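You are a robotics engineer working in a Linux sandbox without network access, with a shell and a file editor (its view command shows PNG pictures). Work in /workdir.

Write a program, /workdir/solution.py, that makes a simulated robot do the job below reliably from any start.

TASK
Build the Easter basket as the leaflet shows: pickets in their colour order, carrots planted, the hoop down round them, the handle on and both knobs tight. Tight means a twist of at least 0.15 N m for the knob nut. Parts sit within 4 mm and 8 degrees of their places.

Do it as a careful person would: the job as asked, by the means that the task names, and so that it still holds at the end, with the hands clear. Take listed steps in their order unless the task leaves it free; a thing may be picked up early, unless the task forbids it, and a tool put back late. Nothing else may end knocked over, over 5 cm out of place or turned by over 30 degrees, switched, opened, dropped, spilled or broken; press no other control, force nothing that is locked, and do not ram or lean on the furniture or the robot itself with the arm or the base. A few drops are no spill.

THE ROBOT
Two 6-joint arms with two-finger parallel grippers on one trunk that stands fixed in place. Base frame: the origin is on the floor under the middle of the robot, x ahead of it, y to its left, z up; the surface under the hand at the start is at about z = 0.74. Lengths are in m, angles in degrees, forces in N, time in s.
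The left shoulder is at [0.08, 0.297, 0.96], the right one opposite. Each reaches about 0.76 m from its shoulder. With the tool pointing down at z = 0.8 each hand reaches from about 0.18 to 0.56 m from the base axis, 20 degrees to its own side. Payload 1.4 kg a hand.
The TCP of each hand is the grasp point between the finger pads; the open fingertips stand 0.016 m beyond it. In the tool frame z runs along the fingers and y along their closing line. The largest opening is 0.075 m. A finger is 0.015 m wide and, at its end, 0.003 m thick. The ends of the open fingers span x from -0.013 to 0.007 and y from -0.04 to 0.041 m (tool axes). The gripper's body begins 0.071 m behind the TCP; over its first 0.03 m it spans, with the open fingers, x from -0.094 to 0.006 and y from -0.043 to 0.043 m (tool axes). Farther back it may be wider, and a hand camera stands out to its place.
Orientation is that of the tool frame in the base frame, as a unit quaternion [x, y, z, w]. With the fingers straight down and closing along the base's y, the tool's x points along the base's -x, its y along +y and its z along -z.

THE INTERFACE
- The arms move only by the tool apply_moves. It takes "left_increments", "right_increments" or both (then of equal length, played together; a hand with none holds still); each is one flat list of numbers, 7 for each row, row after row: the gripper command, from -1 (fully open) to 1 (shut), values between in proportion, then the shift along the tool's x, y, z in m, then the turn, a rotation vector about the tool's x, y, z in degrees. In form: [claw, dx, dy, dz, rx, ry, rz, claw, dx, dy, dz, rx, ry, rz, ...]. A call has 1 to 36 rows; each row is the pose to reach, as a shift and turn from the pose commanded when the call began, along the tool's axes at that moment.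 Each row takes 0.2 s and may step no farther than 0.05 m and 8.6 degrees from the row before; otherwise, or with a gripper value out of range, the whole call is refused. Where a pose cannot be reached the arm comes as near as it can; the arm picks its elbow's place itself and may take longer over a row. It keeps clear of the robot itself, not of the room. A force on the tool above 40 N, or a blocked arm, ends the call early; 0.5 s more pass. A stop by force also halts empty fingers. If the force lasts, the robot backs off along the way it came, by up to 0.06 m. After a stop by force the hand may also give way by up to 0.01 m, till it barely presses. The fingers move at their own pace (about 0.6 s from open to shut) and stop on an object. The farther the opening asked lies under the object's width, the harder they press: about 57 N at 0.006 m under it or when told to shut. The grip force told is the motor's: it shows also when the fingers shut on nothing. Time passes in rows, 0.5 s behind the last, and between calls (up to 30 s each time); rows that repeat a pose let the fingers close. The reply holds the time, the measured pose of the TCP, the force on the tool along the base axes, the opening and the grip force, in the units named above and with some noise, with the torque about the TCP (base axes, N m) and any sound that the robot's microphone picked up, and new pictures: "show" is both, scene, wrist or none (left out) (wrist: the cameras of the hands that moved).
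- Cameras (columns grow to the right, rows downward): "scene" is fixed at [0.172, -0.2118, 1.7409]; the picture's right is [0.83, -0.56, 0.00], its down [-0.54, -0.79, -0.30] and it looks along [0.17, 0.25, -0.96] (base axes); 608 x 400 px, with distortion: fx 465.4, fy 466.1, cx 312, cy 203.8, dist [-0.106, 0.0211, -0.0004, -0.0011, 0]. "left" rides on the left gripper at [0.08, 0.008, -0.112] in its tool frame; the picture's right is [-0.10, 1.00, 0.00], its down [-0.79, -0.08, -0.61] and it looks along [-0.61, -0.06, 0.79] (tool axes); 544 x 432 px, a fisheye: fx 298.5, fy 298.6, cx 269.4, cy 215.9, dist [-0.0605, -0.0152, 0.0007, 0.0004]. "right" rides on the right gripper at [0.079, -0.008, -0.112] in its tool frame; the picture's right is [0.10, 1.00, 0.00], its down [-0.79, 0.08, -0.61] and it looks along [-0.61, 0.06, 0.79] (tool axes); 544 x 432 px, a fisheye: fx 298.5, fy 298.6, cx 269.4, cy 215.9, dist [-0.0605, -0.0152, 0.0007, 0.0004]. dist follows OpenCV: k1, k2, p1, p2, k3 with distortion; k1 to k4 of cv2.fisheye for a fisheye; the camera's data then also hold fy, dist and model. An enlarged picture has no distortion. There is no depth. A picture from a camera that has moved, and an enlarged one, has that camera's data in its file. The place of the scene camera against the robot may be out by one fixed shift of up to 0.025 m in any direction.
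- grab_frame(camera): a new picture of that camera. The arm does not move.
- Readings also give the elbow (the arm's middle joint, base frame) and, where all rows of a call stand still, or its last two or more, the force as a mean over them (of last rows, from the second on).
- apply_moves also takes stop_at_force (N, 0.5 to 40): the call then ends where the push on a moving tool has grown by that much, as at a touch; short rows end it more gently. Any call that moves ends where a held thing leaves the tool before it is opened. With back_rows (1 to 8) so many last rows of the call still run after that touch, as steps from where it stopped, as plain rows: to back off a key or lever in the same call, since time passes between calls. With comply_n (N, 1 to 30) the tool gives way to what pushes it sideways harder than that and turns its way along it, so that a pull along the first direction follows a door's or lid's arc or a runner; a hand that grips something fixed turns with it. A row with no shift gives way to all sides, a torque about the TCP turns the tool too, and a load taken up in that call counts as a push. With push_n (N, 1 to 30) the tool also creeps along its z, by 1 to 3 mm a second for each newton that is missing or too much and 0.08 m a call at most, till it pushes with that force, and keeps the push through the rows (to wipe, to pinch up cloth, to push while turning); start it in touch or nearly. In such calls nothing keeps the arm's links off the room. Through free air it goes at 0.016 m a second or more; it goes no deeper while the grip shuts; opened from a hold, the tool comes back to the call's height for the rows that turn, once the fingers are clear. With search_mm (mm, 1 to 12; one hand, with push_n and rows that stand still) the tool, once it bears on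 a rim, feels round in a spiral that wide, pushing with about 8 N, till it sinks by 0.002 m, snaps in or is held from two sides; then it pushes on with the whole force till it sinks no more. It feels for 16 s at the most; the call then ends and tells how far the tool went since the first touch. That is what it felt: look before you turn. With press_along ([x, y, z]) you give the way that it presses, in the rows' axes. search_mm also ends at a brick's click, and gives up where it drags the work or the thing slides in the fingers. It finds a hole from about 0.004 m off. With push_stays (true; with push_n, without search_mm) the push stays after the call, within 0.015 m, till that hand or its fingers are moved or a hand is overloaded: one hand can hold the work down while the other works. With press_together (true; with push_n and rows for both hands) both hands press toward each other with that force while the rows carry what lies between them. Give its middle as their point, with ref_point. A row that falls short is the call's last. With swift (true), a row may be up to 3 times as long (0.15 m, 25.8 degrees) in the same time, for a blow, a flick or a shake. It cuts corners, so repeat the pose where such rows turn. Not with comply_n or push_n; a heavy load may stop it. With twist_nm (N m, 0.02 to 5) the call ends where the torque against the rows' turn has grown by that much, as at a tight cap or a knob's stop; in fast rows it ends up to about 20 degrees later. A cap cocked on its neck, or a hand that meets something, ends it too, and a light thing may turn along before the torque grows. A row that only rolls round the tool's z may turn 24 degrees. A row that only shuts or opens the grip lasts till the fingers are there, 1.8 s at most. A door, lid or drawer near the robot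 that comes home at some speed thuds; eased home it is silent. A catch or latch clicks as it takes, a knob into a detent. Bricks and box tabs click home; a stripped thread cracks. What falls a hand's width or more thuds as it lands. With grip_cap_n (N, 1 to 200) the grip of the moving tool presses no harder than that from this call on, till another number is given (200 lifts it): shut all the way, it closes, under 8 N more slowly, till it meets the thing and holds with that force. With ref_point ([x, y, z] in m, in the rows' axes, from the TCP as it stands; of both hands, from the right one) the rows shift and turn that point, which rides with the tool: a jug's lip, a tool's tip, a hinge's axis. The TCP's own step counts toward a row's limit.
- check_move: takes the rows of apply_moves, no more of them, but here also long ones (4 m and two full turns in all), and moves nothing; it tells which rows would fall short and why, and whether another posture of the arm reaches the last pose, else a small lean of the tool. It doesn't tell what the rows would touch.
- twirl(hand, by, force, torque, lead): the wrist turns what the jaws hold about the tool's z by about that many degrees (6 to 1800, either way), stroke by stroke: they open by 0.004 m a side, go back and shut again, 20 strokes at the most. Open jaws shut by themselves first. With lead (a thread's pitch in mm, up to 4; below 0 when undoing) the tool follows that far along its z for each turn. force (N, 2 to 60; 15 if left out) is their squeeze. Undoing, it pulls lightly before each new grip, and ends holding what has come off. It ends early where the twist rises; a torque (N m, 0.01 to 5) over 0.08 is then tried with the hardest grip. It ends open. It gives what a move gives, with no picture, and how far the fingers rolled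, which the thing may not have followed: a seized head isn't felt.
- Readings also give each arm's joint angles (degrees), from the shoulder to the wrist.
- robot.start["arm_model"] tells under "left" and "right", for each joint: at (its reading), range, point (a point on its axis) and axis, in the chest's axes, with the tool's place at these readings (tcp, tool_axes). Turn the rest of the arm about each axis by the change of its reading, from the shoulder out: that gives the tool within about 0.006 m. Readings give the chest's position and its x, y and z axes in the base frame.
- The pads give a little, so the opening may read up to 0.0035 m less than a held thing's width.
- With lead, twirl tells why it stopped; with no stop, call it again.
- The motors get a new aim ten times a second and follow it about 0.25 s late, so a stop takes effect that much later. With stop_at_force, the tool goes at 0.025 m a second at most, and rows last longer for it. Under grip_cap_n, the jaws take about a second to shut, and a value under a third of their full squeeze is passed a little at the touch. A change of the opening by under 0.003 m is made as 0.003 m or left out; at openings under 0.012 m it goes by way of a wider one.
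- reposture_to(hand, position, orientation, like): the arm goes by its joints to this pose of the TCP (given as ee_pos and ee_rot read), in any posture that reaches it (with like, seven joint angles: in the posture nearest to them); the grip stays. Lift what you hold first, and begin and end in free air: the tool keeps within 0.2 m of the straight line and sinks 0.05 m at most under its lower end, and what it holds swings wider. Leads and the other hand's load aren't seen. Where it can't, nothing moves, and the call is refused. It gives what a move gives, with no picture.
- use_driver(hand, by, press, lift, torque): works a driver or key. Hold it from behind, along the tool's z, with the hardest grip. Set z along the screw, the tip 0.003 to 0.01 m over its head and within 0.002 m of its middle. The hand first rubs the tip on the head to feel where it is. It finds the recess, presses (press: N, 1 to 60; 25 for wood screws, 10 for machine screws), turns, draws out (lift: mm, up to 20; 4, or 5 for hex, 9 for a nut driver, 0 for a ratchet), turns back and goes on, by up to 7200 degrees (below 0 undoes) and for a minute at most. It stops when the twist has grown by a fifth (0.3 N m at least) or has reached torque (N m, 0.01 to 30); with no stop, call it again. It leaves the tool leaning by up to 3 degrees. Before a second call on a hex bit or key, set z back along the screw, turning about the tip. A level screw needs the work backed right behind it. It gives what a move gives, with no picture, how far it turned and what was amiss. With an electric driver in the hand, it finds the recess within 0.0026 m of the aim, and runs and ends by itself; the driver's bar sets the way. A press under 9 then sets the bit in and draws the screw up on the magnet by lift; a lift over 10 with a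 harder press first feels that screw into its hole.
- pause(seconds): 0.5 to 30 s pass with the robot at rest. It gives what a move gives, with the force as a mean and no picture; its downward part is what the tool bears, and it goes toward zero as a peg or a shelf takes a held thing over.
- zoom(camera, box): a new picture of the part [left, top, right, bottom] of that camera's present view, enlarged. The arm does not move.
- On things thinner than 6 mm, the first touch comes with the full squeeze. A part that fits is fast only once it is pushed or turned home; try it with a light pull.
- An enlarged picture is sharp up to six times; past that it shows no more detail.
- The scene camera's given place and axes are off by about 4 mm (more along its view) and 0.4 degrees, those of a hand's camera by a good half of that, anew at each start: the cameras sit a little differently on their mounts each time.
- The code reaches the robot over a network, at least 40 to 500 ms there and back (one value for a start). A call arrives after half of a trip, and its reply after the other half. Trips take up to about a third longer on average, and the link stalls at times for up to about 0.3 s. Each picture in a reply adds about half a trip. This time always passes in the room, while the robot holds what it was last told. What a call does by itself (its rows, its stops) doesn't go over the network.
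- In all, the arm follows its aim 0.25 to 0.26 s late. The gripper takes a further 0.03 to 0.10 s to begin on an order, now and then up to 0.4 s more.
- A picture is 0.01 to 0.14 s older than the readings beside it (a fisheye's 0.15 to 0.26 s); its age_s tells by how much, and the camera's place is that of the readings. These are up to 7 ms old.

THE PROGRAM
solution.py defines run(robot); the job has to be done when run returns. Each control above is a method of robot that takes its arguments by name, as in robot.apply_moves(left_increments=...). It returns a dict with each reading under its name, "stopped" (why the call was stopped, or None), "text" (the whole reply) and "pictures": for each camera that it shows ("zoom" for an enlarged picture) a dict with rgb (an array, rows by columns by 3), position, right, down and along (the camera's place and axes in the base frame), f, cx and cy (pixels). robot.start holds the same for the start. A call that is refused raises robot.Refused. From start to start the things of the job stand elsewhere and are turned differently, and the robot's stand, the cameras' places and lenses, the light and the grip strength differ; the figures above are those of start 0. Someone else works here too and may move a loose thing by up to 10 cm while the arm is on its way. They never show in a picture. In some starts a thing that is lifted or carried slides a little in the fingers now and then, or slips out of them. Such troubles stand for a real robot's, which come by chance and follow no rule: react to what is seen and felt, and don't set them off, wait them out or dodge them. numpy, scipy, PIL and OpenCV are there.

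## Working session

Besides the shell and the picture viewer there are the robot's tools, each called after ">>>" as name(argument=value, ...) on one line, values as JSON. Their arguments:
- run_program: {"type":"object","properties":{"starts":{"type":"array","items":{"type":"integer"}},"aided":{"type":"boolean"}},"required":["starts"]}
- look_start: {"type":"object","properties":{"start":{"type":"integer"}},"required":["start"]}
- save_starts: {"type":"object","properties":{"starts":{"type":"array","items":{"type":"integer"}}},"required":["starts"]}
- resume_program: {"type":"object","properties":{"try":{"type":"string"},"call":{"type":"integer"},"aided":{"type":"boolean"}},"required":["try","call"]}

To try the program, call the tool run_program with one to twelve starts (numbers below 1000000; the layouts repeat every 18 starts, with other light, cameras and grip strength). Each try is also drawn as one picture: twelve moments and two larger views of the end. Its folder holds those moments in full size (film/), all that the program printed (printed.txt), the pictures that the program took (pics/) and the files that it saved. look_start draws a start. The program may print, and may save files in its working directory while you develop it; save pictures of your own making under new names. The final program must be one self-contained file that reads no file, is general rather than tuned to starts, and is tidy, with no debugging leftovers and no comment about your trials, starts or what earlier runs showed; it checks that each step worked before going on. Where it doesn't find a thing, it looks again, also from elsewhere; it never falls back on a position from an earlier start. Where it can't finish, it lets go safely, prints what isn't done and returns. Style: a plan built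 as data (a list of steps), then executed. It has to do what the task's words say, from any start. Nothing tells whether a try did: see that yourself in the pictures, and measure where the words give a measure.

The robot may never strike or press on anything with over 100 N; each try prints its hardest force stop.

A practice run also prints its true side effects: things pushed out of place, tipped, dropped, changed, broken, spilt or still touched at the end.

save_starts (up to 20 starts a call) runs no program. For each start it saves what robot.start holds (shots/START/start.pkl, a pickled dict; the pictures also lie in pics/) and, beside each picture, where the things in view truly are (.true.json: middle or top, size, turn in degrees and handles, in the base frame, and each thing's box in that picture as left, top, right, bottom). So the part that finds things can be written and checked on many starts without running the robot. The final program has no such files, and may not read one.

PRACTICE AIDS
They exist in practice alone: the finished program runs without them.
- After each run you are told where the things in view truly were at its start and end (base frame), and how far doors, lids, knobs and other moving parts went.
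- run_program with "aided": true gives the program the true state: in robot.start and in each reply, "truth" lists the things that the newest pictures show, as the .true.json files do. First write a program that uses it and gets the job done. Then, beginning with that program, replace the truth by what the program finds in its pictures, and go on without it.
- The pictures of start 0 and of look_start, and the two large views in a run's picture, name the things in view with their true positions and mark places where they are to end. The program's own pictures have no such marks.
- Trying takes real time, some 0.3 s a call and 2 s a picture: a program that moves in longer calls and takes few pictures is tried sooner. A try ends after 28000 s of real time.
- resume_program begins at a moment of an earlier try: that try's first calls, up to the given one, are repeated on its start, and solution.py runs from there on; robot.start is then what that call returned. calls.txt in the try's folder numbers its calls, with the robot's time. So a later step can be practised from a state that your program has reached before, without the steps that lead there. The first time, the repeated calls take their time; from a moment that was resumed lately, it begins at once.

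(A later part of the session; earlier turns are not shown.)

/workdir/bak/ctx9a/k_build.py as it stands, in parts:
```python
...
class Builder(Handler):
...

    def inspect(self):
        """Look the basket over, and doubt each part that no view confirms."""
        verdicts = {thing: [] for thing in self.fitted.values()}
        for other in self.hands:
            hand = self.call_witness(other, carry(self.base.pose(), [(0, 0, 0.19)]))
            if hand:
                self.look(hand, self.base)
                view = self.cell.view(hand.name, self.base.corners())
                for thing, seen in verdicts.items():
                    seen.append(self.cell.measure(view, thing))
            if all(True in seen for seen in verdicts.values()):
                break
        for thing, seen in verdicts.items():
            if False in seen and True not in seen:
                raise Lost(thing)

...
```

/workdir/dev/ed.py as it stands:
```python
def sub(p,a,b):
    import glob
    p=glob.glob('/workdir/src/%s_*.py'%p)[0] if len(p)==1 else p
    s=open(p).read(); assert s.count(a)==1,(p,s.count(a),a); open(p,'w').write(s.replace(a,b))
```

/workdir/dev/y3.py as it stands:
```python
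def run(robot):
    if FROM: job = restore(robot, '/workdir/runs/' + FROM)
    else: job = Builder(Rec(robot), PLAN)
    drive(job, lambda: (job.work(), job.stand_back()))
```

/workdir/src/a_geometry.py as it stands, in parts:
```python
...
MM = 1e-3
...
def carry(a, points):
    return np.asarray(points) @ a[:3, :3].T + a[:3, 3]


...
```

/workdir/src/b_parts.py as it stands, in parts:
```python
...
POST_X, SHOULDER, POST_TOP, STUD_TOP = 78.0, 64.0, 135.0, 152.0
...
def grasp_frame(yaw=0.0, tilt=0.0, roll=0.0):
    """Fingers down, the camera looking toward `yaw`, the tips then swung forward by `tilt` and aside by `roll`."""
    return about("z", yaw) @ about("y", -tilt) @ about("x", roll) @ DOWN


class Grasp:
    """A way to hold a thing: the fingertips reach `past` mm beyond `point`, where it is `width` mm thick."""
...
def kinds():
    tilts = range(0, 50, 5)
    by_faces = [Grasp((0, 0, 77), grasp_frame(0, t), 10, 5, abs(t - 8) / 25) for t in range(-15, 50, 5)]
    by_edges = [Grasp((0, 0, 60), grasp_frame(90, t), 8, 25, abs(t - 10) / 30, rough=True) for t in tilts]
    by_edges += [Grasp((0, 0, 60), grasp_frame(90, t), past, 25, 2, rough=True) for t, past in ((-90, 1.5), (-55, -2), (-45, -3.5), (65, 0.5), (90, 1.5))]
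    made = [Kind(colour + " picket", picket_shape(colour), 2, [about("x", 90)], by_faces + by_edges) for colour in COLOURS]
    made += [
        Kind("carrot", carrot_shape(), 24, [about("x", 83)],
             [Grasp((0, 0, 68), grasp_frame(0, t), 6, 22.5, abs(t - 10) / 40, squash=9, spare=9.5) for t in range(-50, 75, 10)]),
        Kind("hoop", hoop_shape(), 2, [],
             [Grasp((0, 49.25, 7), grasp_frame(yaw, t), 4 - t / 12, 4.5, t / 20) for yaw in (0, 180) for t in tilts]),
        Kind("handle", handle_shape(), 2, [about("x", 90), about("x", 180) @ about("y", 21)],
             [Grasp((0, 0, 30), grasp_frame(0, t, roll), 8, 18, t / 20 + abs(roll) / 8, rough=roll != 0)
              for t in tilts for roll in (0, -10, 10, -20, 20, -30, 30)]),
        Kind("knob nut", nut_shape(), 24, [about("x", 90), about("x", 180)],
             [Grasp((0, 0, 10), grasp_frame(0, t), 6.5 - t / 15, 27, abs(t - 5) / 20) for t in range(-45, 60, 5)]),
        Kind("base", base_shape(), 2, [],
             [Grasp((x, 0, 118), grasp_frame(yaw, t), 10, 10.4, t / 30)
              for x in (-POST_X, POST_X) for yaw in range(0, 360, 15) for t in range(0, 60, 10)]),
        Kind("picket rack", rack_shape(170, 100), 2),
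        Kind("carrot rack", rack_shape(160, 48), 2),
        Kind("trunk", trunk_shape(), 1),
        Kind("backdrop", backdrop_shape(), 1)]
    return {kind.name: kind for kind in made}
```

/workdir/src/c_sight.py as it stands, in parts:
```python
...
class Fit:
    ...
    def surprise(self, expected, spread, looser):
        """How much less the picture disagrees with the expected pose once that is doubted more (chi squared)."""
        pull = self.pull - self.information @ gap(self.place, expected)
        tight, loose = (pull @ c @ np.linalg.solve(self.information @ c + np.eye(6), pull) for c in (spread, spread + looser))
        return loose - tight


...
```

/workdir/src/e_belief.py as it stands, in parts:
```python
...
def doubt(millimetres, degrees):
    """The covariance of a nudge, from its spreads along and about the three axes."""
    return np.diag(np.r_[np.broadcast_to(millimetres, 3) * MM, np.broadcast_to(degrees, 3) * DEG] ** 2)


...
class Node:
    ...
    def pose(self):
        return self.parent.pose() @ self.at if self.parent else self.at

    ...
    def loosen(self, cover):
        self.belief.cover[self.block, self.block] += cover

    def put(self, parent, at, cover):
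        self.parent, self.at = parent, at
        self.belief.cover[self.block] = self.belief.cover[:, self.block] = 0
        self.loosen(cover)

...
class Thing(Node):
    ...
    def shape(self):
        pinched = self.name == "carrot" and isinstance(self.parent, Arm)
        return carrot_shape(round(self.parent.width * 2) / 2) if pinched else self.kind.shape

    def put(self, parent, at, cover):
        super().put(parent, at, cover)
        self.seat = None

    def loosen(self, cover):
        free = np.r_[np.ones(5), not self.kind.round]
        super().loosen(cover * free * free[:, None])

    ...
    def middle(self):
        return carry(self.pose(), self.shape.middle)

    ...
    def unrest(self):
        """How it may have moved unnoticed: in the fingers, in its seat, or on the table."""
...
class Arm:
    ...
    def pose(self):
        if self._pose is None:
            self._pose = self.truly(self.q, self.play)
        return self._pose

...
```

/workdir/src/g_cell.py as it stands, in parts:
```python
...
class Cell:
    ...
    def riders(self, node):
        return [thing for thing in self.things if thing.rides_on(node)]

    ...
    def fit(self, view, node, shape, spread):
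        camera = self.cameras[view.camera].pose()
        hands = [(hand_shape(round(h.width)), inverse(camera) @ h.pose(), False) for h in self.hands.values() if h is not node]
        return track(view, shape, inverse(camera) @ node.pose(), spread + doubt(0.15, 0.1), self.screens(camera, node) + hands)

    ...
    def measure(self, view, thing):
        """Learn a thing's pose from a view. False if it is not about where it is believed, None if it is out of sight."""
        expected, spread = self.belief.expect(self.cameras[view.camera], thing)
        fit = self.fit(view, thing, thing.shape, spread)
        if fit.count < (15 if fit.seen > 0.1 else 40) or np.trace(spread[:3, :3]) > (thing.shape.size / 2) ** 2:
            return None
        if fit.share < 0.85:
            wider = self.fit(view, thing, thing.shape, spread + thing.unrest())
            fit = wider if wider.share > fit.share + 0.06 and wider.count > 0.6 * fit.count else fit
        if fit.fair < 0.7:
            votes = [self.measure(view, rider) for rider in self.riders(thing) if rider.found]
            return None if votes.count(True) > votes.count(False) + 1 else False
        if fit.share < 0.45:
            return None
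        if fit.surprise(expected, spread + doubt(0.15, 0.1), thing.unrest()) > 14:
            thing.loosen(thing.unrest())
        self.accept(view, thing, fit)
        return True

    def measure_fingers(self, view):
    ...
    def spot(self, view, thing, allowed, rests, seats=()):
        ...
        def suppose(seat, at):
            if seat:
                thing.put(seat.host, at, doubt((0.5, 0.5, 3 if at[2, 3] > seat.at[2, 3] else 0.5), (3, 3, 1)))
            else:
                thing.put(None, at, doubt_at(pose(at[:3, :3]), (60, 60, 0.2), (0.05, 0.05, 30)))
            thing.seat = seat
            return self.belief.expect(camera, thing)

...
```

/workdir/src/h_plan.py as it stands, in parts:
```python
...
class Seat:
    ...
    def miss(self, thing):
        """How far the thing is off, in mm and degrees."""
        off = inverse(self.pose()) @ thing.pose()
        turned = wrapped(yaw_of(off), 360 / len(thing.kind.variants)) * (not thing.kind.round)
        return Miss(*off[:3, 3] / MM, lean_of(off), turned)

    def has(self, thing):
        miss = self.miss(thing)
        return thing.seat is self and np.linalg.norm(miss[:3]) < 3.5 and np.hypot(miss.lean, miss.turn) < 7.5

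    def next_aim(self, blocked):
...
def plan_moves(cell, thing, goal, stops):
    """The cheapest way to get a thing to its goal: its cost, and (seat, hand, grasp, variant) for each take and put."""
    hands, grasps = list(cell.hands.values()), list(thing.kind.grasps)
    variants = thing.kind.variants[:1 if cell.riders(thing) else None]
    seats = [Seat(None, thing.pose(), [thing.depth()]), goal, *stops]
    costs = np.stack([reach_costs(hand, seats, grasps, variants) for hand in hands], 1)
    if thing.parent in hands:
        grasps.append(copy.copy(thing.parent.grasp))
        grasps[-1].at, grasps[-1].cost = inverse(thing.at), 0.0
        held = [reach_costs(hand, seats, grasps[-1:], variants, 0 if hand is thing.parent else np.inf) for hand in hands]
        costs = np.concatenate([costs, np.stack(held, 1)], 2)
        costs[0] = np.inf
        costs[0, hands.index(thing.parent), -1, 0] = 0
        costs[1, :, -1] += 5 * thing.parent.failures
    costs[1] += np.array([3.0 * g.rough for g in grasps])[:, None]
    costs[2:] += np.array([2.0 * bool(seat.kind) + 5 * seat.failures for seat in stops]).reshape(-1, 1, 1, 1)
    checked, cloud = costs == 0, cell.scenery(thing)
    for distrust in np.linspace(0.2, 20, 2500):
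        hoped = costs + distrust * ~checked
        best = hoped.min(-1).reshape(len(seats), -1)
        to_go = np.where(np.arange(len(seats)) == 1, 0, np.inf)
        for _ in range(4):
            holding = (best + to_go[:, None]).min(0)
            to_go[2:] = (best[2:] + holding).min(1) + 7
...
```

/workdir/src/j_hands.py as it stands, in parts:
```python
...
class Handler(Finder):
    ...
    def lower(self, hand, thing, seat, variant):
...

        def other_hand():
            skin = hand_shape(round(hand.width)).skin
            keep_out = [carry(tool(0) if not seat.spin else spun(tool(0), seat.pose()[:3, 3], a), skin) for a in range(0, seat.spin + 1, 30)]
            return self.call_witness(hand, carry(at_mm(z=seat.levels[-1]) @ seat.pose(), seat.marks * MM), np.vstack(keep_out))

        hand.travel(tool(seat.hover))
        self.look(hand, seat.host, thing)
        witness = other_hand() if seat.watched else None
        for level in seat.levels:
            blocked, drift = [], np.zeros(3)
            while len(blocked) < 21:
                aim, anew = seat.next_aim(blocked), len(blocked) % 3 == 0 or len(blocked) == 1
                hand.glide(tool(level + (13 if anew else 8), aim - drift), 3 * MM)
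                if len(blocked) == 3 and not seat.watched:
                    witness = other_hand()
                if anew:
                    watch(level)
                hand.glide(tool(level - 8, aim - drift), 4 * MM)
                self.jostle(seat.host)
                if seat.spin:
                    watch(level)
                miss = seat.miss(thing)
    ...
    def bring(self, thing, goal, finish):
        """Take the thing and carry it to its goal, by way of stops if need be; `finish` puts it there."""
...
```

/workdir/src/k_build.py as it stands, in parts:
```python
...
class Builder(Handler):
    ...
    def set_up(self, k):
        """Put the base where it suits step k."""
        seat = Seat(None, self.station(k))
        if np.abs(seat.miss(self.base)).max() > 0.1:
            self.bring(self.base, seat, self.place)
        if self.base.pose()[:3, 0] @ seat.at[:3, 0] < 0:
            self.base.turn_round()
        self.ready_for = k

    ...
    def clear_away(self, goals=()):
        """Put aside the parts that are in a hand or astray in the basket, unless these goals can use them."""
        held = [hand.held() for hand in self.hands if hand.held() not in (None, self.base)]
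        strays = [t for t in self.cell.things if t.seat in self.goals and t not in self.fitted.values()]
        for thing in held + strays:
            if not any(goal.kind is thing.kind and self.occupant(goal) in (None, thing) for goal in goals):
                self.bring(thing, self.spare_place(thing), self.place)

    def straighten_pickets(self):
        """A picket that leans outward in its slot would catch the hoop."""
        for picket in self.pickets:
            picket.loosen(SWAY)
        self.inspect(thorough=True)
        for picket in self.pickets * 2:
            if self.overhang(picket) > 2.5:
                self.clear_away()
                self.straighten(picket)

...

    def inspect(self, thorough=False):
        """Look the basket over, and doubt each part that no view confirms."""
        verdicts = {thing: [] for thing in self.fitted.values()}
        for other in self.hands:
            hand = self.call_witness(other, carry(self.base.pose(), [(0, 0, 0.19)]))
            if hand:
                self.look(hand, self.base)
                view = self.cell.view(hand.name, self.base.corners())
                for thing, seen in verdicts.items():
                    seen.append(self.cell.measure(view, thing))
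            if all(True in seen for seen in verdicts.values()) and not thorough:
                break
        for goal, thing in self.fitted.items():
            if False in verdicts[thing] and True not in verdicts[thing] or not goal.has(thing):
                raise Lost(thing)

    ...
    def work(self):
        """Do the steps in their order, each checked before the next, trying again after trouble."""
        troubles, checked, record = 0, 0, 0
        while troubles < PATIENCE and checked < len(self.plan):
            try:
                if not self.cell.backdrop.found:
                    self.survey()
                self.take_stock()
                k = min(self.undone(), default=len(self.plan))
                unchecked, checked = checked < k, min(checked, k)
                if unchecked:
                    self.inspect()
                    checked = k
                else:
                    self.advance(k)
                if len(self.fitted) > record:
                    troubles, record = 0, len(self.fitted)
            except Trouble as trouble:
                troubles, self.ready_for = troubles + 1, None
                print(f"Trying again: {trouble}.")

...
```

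```bash
cd /workdir && cat src/e_belief.py src/f_hand.py
```

```text
# ---------------------------------------------------------------- what is believed

def doubt(millimetres, degrees):
    """The covariance of a nudge, from its spreads along and about the three axes."""
    return np.diag(np.r_[np.broadcast_to(millimetres, 3) * MM, np.broadcast_to(degrees, 3) * DEG] ** 2)


def seen_from(a):
    """Turns a nudge of a frame into the nudge of the frame that rides on it at a."""
    back, (x, y, z) = a[:3, :3].T, a[:3, 3]
    return np.block([[back, back @ np.array([[0, z, -y], [-z, 0, x], [y, -x, 0]])], [np.zeros((3, 3)), back]])


def doubt_at(a, millimetres, degrees):
    """The same doubt of a frame, for the frame that rides on it at a."""
    return seen_from(a) @ doubt(millimetres, degrees) @ seen_from(a).T


class Belief:
    """One Kalman filter over the errors of the arms, the cameras and all things."""

    def __init__(self):
        self.cover, self.members = np.zeros((0, 0)), []

    def enrol(self, member, cover):
        start = len(self.cover)
        self.cover = block_diag(self.cover, cover)
        self.members.append(member)
        return slice(start, len(self.cover))

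    def relation(self, a, b):
        """The pose of b in a (None: the room), and how it hangs on the errors."""
        if a is None:
            return b.pose(), b.slope()
        place = inverse(a.pose()) @ b.pose()
        return place, b.slope() - seen_from(place) @ a.slope()

    def expect(self, a, b):
        place, slope = self.relation(a, b)
        return place, slope @ self.cover @ slope.T

    def learn(self, a, b, place, information, pull=np.zeros(6)):
        """Take in that b is at `place` in a."""
        total = np.zeros(len(self.cover))
        for _ in range(3):
            now, slope = self.relation(a, b)
            shared = self.cover @ slope.T
            gain = shared @ np.linalg.inv(information @ slope @ shared + np.eye(6))
            step = gain @ (information @ (gap(now, place) + slope @ total) + pull) - total
            total += step
            for member in self.members:
                member.correct(step[member.block])
        self.cover = self.cover - gain @ information @ shared.T
        self.cover = (self.cover + self.cover.T) / 2


class Node:
    """A frame that is believed to be at `at` in its parent."""

    def __init__(self, belief, at, cover, parent=None):
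        self.belief, self.at, self.parent = belief, at, parent
        self.block = belief.enrol(self, cover)

    def pose(self):
        return self.parent.pose() @ self.at if self.parent else self.at

    def slope(self):
        slope = seen_from(self.at) @ self.parent.slope() if self.parent else np.zeros((6, len(self.belief.cover)))
        slope[:, self.block] += np.eye(6)
        return slope

    def correct(self, step):
        self.at = nudged(self.at, step)

    def loosen(self, cover):
        self.belief.cover[self.block, self.block] += cover

    def put(self, parent, at, cover):
        self.parent, self.at = parent, at
        self.belief.cover[self.block] = self.belief.cover[:, self.block] = 0
        self.loosen(cover)

    def pass_to(self, parent):
        """Ride on another parent from now on, without moving."""
        at, slope = self.belief.relation(parent, self)
        change = np.eye(len(self.belief.cover))
        change[self.block] = slope
        self.belief.cover = change @ self.belief.cover @ change.T
        self.parent, self.at = parent, at

    def rides_on(self, other):
        return self.parent is not None and (self.parent is other or self.parent.rides_on(other))


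class Thing(Node):
    def __init__(self, belief, kind):
        super().__init__(belief, np.eye(4), np.zeros((6, 6)))
        self.kind, self.name = kind, kind.name
        self.found, self.seat = False, None

    @property
    def shape(self):
        pinched = self.name == "carrot" and isinstance(self.parent, Arm)
        return carrot_shape(round(self.parent.width * 2) / 2) if pinched else self.kind.shape

    def put(self, parent, at, cover):
        super().put(parent, at, cover)
        self.seat = None

    def loosen(self, cover):
        free = np.r_[np.ones(5), not self.kind.round]
        super().loosen(cover * free * free[:, None])

    def turn_round(self):
        """Swap the names of its two equal ends."""
        signs = np.array([-1, -1, 1, -1, -1, 1])
        self.belief.cover[self.block] *= signs[:, None]
        self.belief.cover[:, self.block] *= signs
        self.at = self.at @ about("z", 180)

    def middle(self):
        return carry(self.pose(), self.shape.middle)

    def corners(self):
        return carry(self.pose(), self.shape.corners)

    def depth(self):
        """How far (mm) it must be lifted to be out of its seat."""
        return max(self.seat.levels, default=0) - self.seat.miss(self).height if self.seat else 0.0

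    def unrest(self):
        """How it may have moved unnoticed: in the fingers, in its seat, or on the table."""
        if isinstance(self.parent, Arm):
            return doubt_at(self.at, (4, 0.5, 4), (1.5, 7, 1.5))
        if self.parent:
            return doubt((0.3, 0.3, 0.5), (3, 3, 1))
        return doubt_at(pose(self.at[:3, :3]), (6, 6, 0), (0, 0, 5))


class Arm:
    """Where the tool truly is, given the motors' readings: a model whose errors the pictures teach."""

    SPREADS = {"offset": np.array([1.5, 1.2, 1.5, 2.5, 2.5, 1.5]), "scale": np.full(6, 0.012),
               "sag": np.array([0, 0.1, 0.3, 0.5, 0.2, 0]), "backlash": np.full(6, 0.04),
               "footing": np.r_[np.array([6, 4, 3]) * MM, np.array([0.35, 0.35, 0]) * DEG],
               "lean": np.array([0.5, 1.2, 0.3, 0.4, 1.0, 0.2]) * DEG,
               "hand": np.r_[np.full(3, 0.5 * MM), np.array([0.2, 0.2, 0.8]) * DEG],
               "slack": np.r_[np.full(3, 0.45 * MM), np.full(3, 0.13 * DEG)]}
    BACKLASH = np.array([0.16, 0.08, 0.04, 0.03, 0.07, 0.04])
    MIDDLE = np.array([0, 30, 75, 60, 0, 0])
    WEIGHTS = ((1, (0, 0, 0.13), 14), (2, (0.12, 0, 0.05), 10), (3, (0, 0, -0.05), 4.5), (4, (0, 0, 0), 4), (5, (0, 0, -0.07), 7))

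    def __init__(self, belief, name, q):
        self.belief, self.name, self.parent = belief, name, None
        self.q, self.play, self.load = q, np.zeros(6), (np.zeros(3), 0.0)
        self.spread = np.array(list(self.SPREADS.values()))
        self.error = np.zeros(self.spread.size)
        self.block = belief.enrol(self, np.eye(self.spread.size))
        self._pose = self._slope = None

    def weight_on_joints(self, q):
        frames, torque = links(self.name, q), np.zeros(6)
        for link, point, weight in (*self.WEIGHTS, (6, *self.load)):
            place = carry(frames[link], point)
            for j in range(1, min(link, 4) + 1):
                lever, axis = place - frames[j][:3, 3], frames[j][:3, 0 if j == 4 else 1]
                torque[j] += weight * (lever[0] * axis[1] - lever[1] * axis[0])
        return torque

    def truly(self, q, play, error=None, load=None):
        error = self.error if error is None else error
        load = self.weight_on_joints(q) if load is None else load
        offset, scale, sag, backlash, footing, lean, hand, slack = error.reshape(-1, 6) * self.spread
        frames = links(self.name, q + offset + scale * (q - self.MIDDLE) + sag * load - (self.BACKLASH + backlash) * play)
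        tool = frames[-1]
        tool[:3, :3] = turn(frames[0][:3, :3] @ lean[:3] + lean[3:]) @ tool[:3, :3]
        foot = shift(*SHOULDER_AT[self.name])
        return nudged(nudged(foot, footing) @ inverse(foot) @ tool, hand + slack)

    def reading_for(self, target, play=np.zeros(6)):
        """The joint readings at which the tool is truly at the target."""
        told = target
        for _ in range(4):
            q = joints_for(self.name, told)
            told = tool_at(self.name, q) @ inverse(self.truly(q, play)) @ target
        return joints_for(self.name, told)

    def pose(self):
        if self._pose is None:
            self._pose = self.truly(self.q, self.play)
        return self._pose

    def slope(self):
        if self._slope is None:
            load = self.weight_on_joints(self.q)
            self._slope = np.array([gap(self.pose(), self.truly(self.q, self.play, self.error + step, load)) / 1e-3
                                    for step in np.eye(len(self.error)) * 1e-3]).T
        slope = np.zeros((6, len(self.belief.cover)))
        slope[:, self.block] = self._slope
        return slope

    def correct(self, step):
        self.error, self._pose = self.error + step, None

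    def rides_on(self, other):
        return False

    def moved_to(self, q):
        change = q - self.q
        kept = np.exp(-np.linalg.norm(change) / 12 - min(np.linalg.norm(change), 0.5) / 10)
        slack = slice(self.block.stop - 6, self.block.stop)
        self.belief.cover[slack] *= kept
        self.belief.cover[:, slack] *= kept
        self.belief.cover[slack, slack] += np.eye(6) * (1 - kept ** 2)
        self.error[-6:] *= kept
        self.q, self.play = q, np.clip(self.play + change / 0.15, -1, 1)
        self._pose = self._slope = None


# ---------------------------------------------------------------- moving

class Trouble(Exception):
    """A step did not go as meant; it may be tried again."""


class Stopped(Trouble):
    """The robot ended a move early."""


def told_pose(reply, hand):
    return pose(Rotation.from_quat(reply[hand + "_ee_rot"]).as_matrix(), reply[hand + "_ee_pos"])


class Hand(Arm):
    """An arm with its gripper, led so that the friction of its joints is made up for."""

    FRICTION = np.array([0.25, 0.33, 0.48, 0.55, 0.49, 0.39])
    FRICTION_PER_LOAD = np.array([0, 0.06, 0, 0, 0, 0])
    STIFFNESS = np.array([80, 80, 80, 10, 10, 10]) * DEG

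    def __init__(self, cell, name, reply):
        super().__init__(cell.belief, name, joints_for(name, told_pose(reply, name)))
        self.cell, self.aim, self.opening = cell, told_pose(reply, name), 75.0
        self.lead = np.array([-self.FRICTION, self.FRICTION]) + (0, -0.05, -0.15, 0, 0, 0)
        self.side = 1 if name == "left" else -1
        self.grasp, self.failures = None, 0
        self.read(reply)

    def read(self, reply):
        self.moved_to(joints_for(self.name, told_pose(reply, self.name)))
        self.width, self.squeeze = reply[self.name + "_width"] / MM, reply[self.name + "_grip_force"]
        self.force, self.moment = np.array(reply[self.name + "_force"]), np.array(reply[self.name + "_moment"])

    def held(self):
        return next((t for t in self.cell.things if t.parent is self), None)

    def holds(self, grasp):
        return grasp.holding[0] < self.width < grasp.holding[1] and self.squeeze > 4

    def body(self, opening=None):
        parts = [(hand_shape(round(self.width if opening is None else opening)), np.eye(4))]
        return Body(parts + [(t.shape, inverse(self.pose()) @ t.pose()) for t in self.cell.riders(self)])

    def skin(self):
        """Points on the hand and round the forearm."""
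        elbow, wrist = (frame[:3, 3] for frame in links(self.name, self.q)[2:4])
        forearm = np.linspace(elbow, wrist, 8)[:, None] + block((-1, 1), (-1, 1), (-1, 1)) * 25 * MM
        return np.vstack([carry(self.pose(), hand_shape(round(self.width)).skin), *forearm])

    def slack(self, tools):
        """Degrees left to the nearest joint limit at these true poses."""
        offset, footing = self.error.reshape(-1, 6)[[0, 4]] * self.spread[[0, 4]]
        return slack_of(joints_for(self.name, shift(*-footing[:3]) @ tools) - offset)

    def room(self, body, tool, cloud, enough=30 * MM, floor=TABLE):
        """How far the hand at that pose, and the end of its forearm, stay from the cloud and the table."""
        frames = links(self.name, joints_for(self.name, tool))
        forearm = np.linspace(frames[3][:3, 3], frames[2][:3, 3], 6)[:3]
        near = cloud[cloud[:, 2] > forearm[:, 2].min() - 40 * MM - enough]
        apart = np.linalg.norm(near[:, None] - forearm, axis=-1).min(initial=1.0)
        return min(body.clearance(tool, cloud, enough, floor), apart - 40 * MM)

    def burden(self):
        """Where in tool axes the weight of what is held acts, and that weight."""
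        solids = [(solid.weight, carry(inverse(self.pose()) @ t.pose(), solid.middle))
                  for t in self.cell.riders(self) for solid in t.shape.solids]
        total = sum(weight for weight, _ in solids)
        return sum((weight / total * at for weight, at in solids), np.zeros(3)), total

    def aims(self, path, press):
        """The commands that bring the joints through these readings, and the way each joint goes last."""
        self.load = middle, weight = self.burden()
        rest, way, aims = self.q.copy(), np.zeros(6), []
        for q, down in zip(path, np.broadcast_to(press, len(path))):
            moves = abs(q - rest) > 0.025
            way, rest = np.where(moves, np.sign(q - rest), way), np.where(moves, q, rest)
            load = np.r_[0, 0, weight - down, np.cross(tool_at(self.name, q)[:3, :3] @ middle, (0, 0, weight))]
            strain = levers(self.name, q) @ load / self.STIFFNESS
            friction = (self.lead[1] - self.lead[0]) / 2 + self.FRICTION_PER_LOAD * abs(self.weight_on_joints(q))
            aims.append(tool_at(self.name, rest + strain + self.lead.mean(0) + way * friction))
        return aims, way

    def send(self, aims, opening=None, **options):
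        """Command these poses, one row each."""
        todo, self.opening = list(aims), self.opening if opening is None else opening
        longest = np.array([0.048, 8.3 * DEG]) * (3 if options.get("swift") else 1)
        while todo:
            rows, last = [], np.zeros(6)
            while todo and len(rows) < 36 * 7 and np.linalg.norm(last[3:]) < 179 * DEG - longest[1]:
                step = gap(self.aim, todo[0])
                size = max(*np.linalg.norm((step - last).reshape(2, 3), axis=1) / longest, 1)
                last = last + (step - last) / size
                todo = todo if size > 1 else todo[1:]
                rows += [1 - self.opening / 37.5, *last[:3], *last[3:] / DEG]
            reply = self.cell.call("apply_moves", **{self.name + "_increments": [float(v) for v in rows]}, **options)
            self.aim = nudged(self.aim, last)
            behind = np.linalg.norm(gap(self.aim, tool_at(self.name, self.q)).reshape(2, 3), axis=1)
            if reply["stopped"] or "short" in reply["text"] or (behind > (70 * MM, 15 * DEG)).any():
                self.aim = tool_at(self.name, self.q)
                if "commanded pose is now" not in reply["text"]:
                    self.begin_anew()
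                raise Stopped(f"the {self.name} arm stopped: {reply['stopped'] or 'it fell short'}")

    def begin_anew(self):
        """Make the present pose the commanded one."""
        turned = Rotation.from_matrix(self.aim[:3, :3]).as_quat()
        self.cell.call("reposture_to", hand=self.name, position=self.aim[:3, 3].tolist(), orientation=turned.tolist())

    def follow(self, path, opening=None, free=False, press=0.0, **options):
        """Go through these joint readings, pressing down with a force; in free air, learn from what is missing at the end."""
        if slack_of(np.array(path)).min() < min(-2, slack_of(self.q) - 0.5):
            raise Trouble("out of reach")
        (aims, way), moved = self.aims(path, press), abs(path[-1] - self.q) > 0.5
        self.send(aims, opening, **options)
        if abs(path[-1] - self.q).max() > 8:
            self.ease()
            raise Stopped(f"the {self.name} arm is held back")
        if free:
            self.lead += np.clip(path[-1] - self.q, -0.4, 0.4) * moved * np.where([way < 0, way > 0], 0.3, 0.1)

    def line(self, target, stride):
        """Joint readings along a straight line to a true pose, that far apart."""
        start = self.pose()
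        step = gap(start, target)
        n = int(max(np.linalg.norm(step[:3]), np.linalg.norm(step[3:]) * 0.15) / stride) + 1
        play = np.clip(self.play + (self.reading_for(target, self.play) - self.q) / 0.15, -1, 1)
        return [self.reading_for(blend(start, target, k / n), play) for k in range(1, n + 1)]

    def sweep(self, tools, **options):
        """Go through these true poses, one to a row."""
        path, play = [self.q], self.play
        for tool in tools:
            play = np.clip(play + (self.reading_for(tool, play) - path[-1]) / 0.15, -1, 1)
            path.append(self.reading_for(tool, play))
        self.follow(path[1:], **options)

    def glide(self, target, stride=6 * MM, free=False, **options):
        self.follow(self.line(target, stride), free=free, **options)

    def grip(self, opening, **options):
        self.send([self.aim], opening, **options)

    def ease(self):
        """Stop pressing on whatever is touched."""
        self.follow([self.q])

    def raised(self, tool, height):
        """That much higher, with the fingers swung outward or inward as far as the reach asks."""
        out = unit((tool[:3, 3] - SHOULDER_AT[self.name]) * (1, 1, 0))
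        tools = np.array([pose(turn(np.cross(out, (0, 0, a * DEG))) @ tool[:3, :3], tool[:3, 3] + (0, 0, height))
                          for a in sorted(range(-30, 70, 2), key=abs)])
        slack = self.slack(tools)
        return tools[np.argmax(slack >= min(3, slack.max()))]

    def detours(self, target):
        """Lists of poses by which the hand might get to the target, the plainest first."""
        start, rng = self.pose(), np.random.default_rng(0)
        ends = sorted((start[2, 3], target[2, 3]))
        yield [target]
        for top in (ends[0] + 0.03, ends[0] + 0.06, *(ends[1] + np.array([0.02, 0.04, 0.07, 0.1, 0.13, 0.16, 0.2]))):
            up, down = ([self.raised(end, h) for h in np.linspace(0, top - end[2, 3], int((top - end[2, 3]) / 0.03) + 2)[1:]]
                        if top > end[2, 3] else [] for end in (start, target))
            yield up + down[::-1] + [target]
        for _ in range(150):
            up, down = ([self.raised(shift(*aside * part) @ end, rise * part) for part in (0.3, 1)]
                        for end, aside, rise in zip((start, target), rng.normal(size=(2, 2)) * 0.04, rng.uniform(0.03, 0.2, 2)))
            yield up + down[::-1] + [target]

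    def route(self, target, opening=None):
        """Joint readings, one to a row, of a way to the target that keeps clear of everything."""
        body, cloud = self.body(max(self.width, opening or 0)), self.cell.cloud(self)
        ends = [(end[:3, 3], self.room(body, end, cloud)) for end in (self.pose(), target)]
        swing = max(0.12, np.linalg.norm(body.corners[body.corners[:, 2] > -0.05], axis=1).max())

        def rows(widening, vias):
            path, here = [], self.q
            for via in vias:
                there, part = self.reading_for(via), 0.0
                if slack_of(there) < -1.5:
                    return None
                sweep = np.linalg.norm(gap(tool_at(self.name, here), tool_at(self.name, there)).reshape(2, 3), axis=1) @ (1, swing)
                while part < 1:
                    tool = self.truly(here + (there - here) * part, self.play)
                    room = self.room(body, tool, cloud, 50 * MM)
                    if room < min(14 * MM, *(min(0.7 * c, c) - MM + widening * np.linalg.norm(tool[:3, 3] - p) for p, c in ends)):
                        return None
                    part = min(1, part + min(max(0.8 * room, 6 * MM) / (sweep + 1e-6), 7 / (abs(there - here).max() + 1e-6)))
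                    path.append(here + (there - here) * part)
                here = there
            return path

        ways = (rows(widening, vias) for widening in (0.15, 0.07, 0.02) for vias in self.detours(target))
        path = next(filter(None, ways), None)
        if path is None:
            raise Trouble("no free way")
        return path

    def travel(self, target, opening=None):
        path = self.route(target, opening)
        self.follow(path + path[-1:], opening, free=True)

    def park(self):
        rest = shift(0.25, 0.45 * self.side, 1.0) @ grasp_frame(30 * self.side)
        if np.linalg.norm(gap(self.pose(), rest)[:3]) > 0.05:
            self.travel(rest)
```

```bash
cd /workdir && cp -r src bak/ctx10a && cat > /tmp/e1.py <<'EOF'
import sys
sys.path.insert(0,'dev')
from ed import sub
sub('b', '''             [Grasp((x, 0, 118), grasp_frame(yaw, t), 10, 10.4, t / 30)
              for x in (-POST_X, POST_X) for yaw in range(0, 360, 15) for t in range(0, 60, 10)]),''',
'''             [Grasp((x, 0, 118), grasp_frame(side + askew, t), 10, 10.4, t / 30 + abs(askew) / 60, rough=abs(askew) > 30)
              for x in (-POST_X, POST_X) for side in (90, 270) for askew in range(-90, 90, 15) for t in range(0, 60, 10)]),''')
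sub('h', '''    hands, grasps = list(cell.hands.values()), list(thing.kind.grasps)
    variants = thing.kind.variants[:1 if cell.riders(thing) else None]
''', '''    hands, laden = list(cell.hands.values()), bool(cell.riders(thing))
    grasps = [grasp for grasp in thing.kind.grasps if not (laden and grasp.rough)]
    variants = thing.kind.variants[:1 if laden else None]
''')
sub('h', '''    costs[1] += np.array([3.0 * g.rough for g in grasps])[:, None]
''', '''    costs[1] += np.array([3.0 * bool(g.rough and goal.host) for g in grasps])[:, None]
''')
sub('h', '''        miss = self.miss(thing)
        return thing.seat is self and np.linalg.norm(miss[:3]) < 3.5 and np.hypot(miss.lean, miss.turn) < 7.5
''', '''        miss, off = self.miss(thing), np.linalg.norm(thing.middle() - carry(self.pose(), thing.shape.middle))
        return thing.seat is self and np.linalg.norm(miss[:3]) < 3.5 and off < 4 * MM and np.hypot(miss.lean, miss.turn) < 7.5
''')
sub('e', '''            return doubt((0.3, 0.3, 0.5), (3, 3, 1))
''', '''            return doubt((0.3, 0.3, 0.5), (5, 5, 1) if self.name == "carrot" else (3, 3, 1))
''')
sub('g', '''thing.put(seat.host, at, doubt((0.5, 0.5, 3 if at[2, 3] > seat.at[2, 3] else 0.5), (3, 3, 1)))
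''', '''thing.put(seat.host, at, doubt((0.4, 0.4, 3 if at[2, 3] > seat.at[2, 3] else 0), 0))
                thing.loosen(thing.unrest())
''')
sub('g', '''        if fit.surprise(expected, spread + doubt(0.15, 0.1), thing.unrest()) > 14:
            thing.loosen(thing.unrest())
''', '''        if fit.surprise(expected, spread + doubt(0.15, 0.1), thing.unrest()) > 14:
            if fit.count < 35:
                return None
            thing.loosen(thing.unrest())
''')
sub('j', '''        witness = other_hand() if seat.watched else None
''', '''        delicate = seat.watched or hand.grasp.rough or max(hand.failures, seat.failures) > 1
        witness = other_hand() if seat.levels and delicate else None
''')
sub('j', '''if len(blocked) == 3 and not seat.watched:''', '''if len(blocked) == 3 and not delicate:''')
sub('k', '''        strays = [t for t in self.cell.things if t.seat in self.goals and t not in self.fitted.values()]
''', '''        strays = [t for t in self.cell.things if t.seat in self.goals and t not in self.fitted.values()
                  and (t.kind is not t.seat.kind or t.seat.watched and not t.seat.spin)]
''')
sub('k', '''        self.inspect(thorough=True)
''', '''        self.inspect()
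''')
sub('k', '''    def inspect(self, thorough=False):
        """Look the basket over, and doubt each part that no view confirms."""
        verdicts = {thing: [] for thing in self.fitted.values()}
''', '''    def inspect(self):
        """Look the basket over from both sides, and doubt each part that no view confirms."""
        verdicts = {thing: [] for thing in self.fitted.values()}
        for carrot in set(self.carrots) & set(verdicts):
            carrot.loosen(carrot.unrest() * np.repeat((0, 1), 3))
''')
sub('k', '''            if all(True in seen for seen in verdicts.values()) and not thorough:
                break
''', '')
sub('k', '''            self.bring(self.base, seat, self.place)
        if self.base.pose()''', '''            self.bring(self.base, seat, self.place)
            if self.fitted:
                self.inspect()
        if self.base.pose()''')
EOF
python3 /tmp/e1.py; cat dev/log.py | head -120; cat mk.sh; cat dev/q7.py
```

```text
def status(hand, tag, target=None):
    r = hand.cell.robot.last
    e = '' if target is None else 'err %s' % np.r_[(hand.pose()[:3, 3] - target[:3, 3]) / MM, gap(target, hand.pose())[3:] / DEG].round(1)
    print('[%d] t%.0f' % (hand.cell.robot.n, r['clock']), hand.name[0], tag, e, 'F', hand.force, 'M', hand.moment, 'w %.1f' % hand.width, hand.squeeze)
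def _wrap(cls, name, before=None, after=None):
    old = getattr(cls, name)
    def new(self, *a, **k):
        if before: before(self, *a, **k)
        out = old(self, *a, **k)
        if after: after(self, *a, **k)
        return out
    setattr(cls, name, new)
def _gd(g):
    R = g.at[:3, :3] @ DOWN[:3, :3].T
    return 'tilt %.0f%s' % (lean_of(R), ' rough' * g.rough)
_wrap(Hand, 'glide', after=lambda h, t, *a, **k: status(h, 'glide z%.1f' % (t[2, 3] / MM - 740), t))
_wrap(Hand, 'travel', after=lambda h, t, *a, **k: status(h, 'travel %s' % t[:3, 3].round(3), t))
_wrap(Hand, 'grip', after=lambda h, o, **k: status(h, 'grip %.0f' % o))
_wrap(Handler, 'take', before=lambda s, h, t, g, v: print('== TAKE', h.name, t.name, _gd(g), t.pose()[:3, 3].round(3)))
_wrap(Handler, 'lower', before=lambda s, h, t, seat, v: print('== LOWER', h.name, t.name, seat.host and seat.host.name, seat.pose()[:3, 3].round(3)),
      after=lambda s, h, t, seat, v: print('   miss', np.round(seat.miss(t), 1)))
_wrap(Hand, 'sweep', after=lambda h, t, *a, **k: status(h, 'sweep %d' % len(t), t[-1]))
_wrap(Handler, 'stroke', after=lambda s, h, t, d: print('   stroke', d, 'h %.1f' % t.seat.miss(t).height, 'base', (s.base.pose()[:2, 3] / MM).round(1), '%.1f' % yaw_of(s.base.pose())))
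_wrap(Handler, 'approach', before=lambda s, h, t, g, v, **k: t.seat and t.seat.spin and print('== TIGHTEN', h.name, _gd(g)))
_na = Seat.next_aim
def _next_aim(s, blocked):
    a = _na(s, blocked)
    if blocked: print('   BLOCKED', len(blocked), blocked[-1].round(1), 'aim', a.round(1))
    return a
Seat.next_aim = _next_aim
_wrap(Builder, 'inspect', before=lambda s, **k: print('== INSPECT'), after=lambda s, **k: print('   worst', np.abs([g.miss(t) for g, t in s.fitted.items()]).max(0).round(1), np.round([s.overhang(p) for p in s.pickets], 1) if k else ''))
_wrap(Handler, 'straighten', before=lambda s, t: print('== NUDGE', t.name, '%.1f' % s.overhang(t)), after=lambda s, t: print('   now %.1f' % s.overhang(t)))
_wrap(Finder, 'locate', before=lambda s, t: print('== LOCATE', t.name, t.middle().round(3)), after=lambda s, t: print('   found at', t.middle().round(3), 'lean %.0f' % lean_of(t.pose())))
class _P(pickle.Pickler):
    def persistent_id(s, o):
        if isinstance(o, Rec): return 'Rec!'
        if isinstance(o, type) and globals().get(o.__name__) is o and o.__module__ == Cell.__module__: return o.__name__
class _Any:
    def __new__(c, *a): return object.__new__(c)
class _U(pickle.Unpickler):
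    def persistent_load(s, n): return None if n == 'Rec!' else _Any if n == 'Step' else globals()[n]
def checkpoint(job):
    os.makedirs('cp', exist_ok=True)
    with open('cp/%d.pkl' % job.cell.robot.n, 'wb') as f: _P(f).dump((job, job.cell.robot.n))
    print('CHECKPOINT', job.cell.robot.n, 'fitted', len(job.fitted), 'real %.0f' % (time.time() - job.cell.robot.t0))
def restore(robot, path):
    job, n = _U(open(path, 'rb')).load(); job.cell.robot = Rec(robot); job.cell.robot.n = n
    fresh = kinds()
    for name, kind in job.cell.kinds.items(): kind.__dict__.update(fresh[name].__dict__)
    for t in job.cell.things: t.__dict__.pop('shape', None)
    job.plan = PLAN
    for step, seats in zip(PLAN, job.seats):
        for (_, at), seat in zip(step.parts, seats):
            dz = at[2] * MM - seat.at[2, 3]; seat.at[2, 3] += dz
            seat.__init__(seat.host, seat.at, kind=seat.kind, **step.seat)
            if abs(dz) > 1e-6 and seat in job.fitted: job.settle(job.fitted[seat], seat)
    for seat in job.rack_slots + job.rack_holes: seat.__init__(seat.host, seat.at, seat.levels)
    for h in job.hands:
        h.load = h.burden()
        if h.grasp is not None and h.held(): h.grasp = min(h.held().kind.grasps, key=lambda g: abs(g.at - h.grasp.at).sum())
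    return job
class Enough(Exception): pass
LIMIT = 99
def _adv(job, k):
    checkpoint(job)
    if len(job.fitted) >= LIMIT: raise Enough
_wrap(Builder, 'advance', before=_adv, after=lambda j, k: print('FITTED', *[(t.name, np.round(g.miss(t), 1)) for g, t in list(j.fitted.items())[-1:]]))
def drive(job, go):
    try: go()
    except Enough: pass
    except Exception: builtins.print(traceback.format_exc()[-700:])
    r = job.cell.robot
    builtins.print('fitted', len(job.fitted), 'calls', r.n, 'real %.0f busy %.0f' % (time.time() - r.t0, r.busy))
#!/bin/sh
# mk.sh LIMIT [NNN_startS call]
cd /workdir; if [ -n "$2" ]; then F="'$2/cp/$3.pkl'"; else F=None; fi
printf "PATIENCE = ${P:-1}\nLIMIT = $1\nFROM = $F\n" > dev/_cfg.py
./build.sh dev/rec.py dev/log.py dev/_cfg.py ${MAIN:-dev/y3.py}
exec(open('/workdir/dev/q2.py').read().split('for f in sys')[0])
job=restore(R,'/workdir/runs/046_start121/cp/352.pkl')
th=job.loose[4]; P(th.pose()[:3,3],yaw_of(th.pose()),lean_of(th.pose()))
G=th.kind.grasps; V=th.kind.variants; seat=Seat(None,th.pose()); cl=job.cell.scenery(th)
for h in job.hands:
    c=reach_costs(h,[seat],G,V,-99)[0]
    for g in range(len(G)):
        for v in range(2):
            t=th.pose()@V[v]@G[g].at; sl=min(h.slack(np.array([t,t@at_mm(z=-G[g].approach),at_mm(z=16)@t])))
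            if sl>-2: P(h.name,'tilt',g//7*5,'roll',(0, -10, 10, -20, 20, -30, 30)[g%7],v,'slack %.1f'%sl,'cost %.1f'%c[g,v],'room %.1f %.1f'%tuple(h.room(open_hand(32),t@at_mm(z=-b),cl,floor=-1)/MM for b in (0,G[g].approach)))
```

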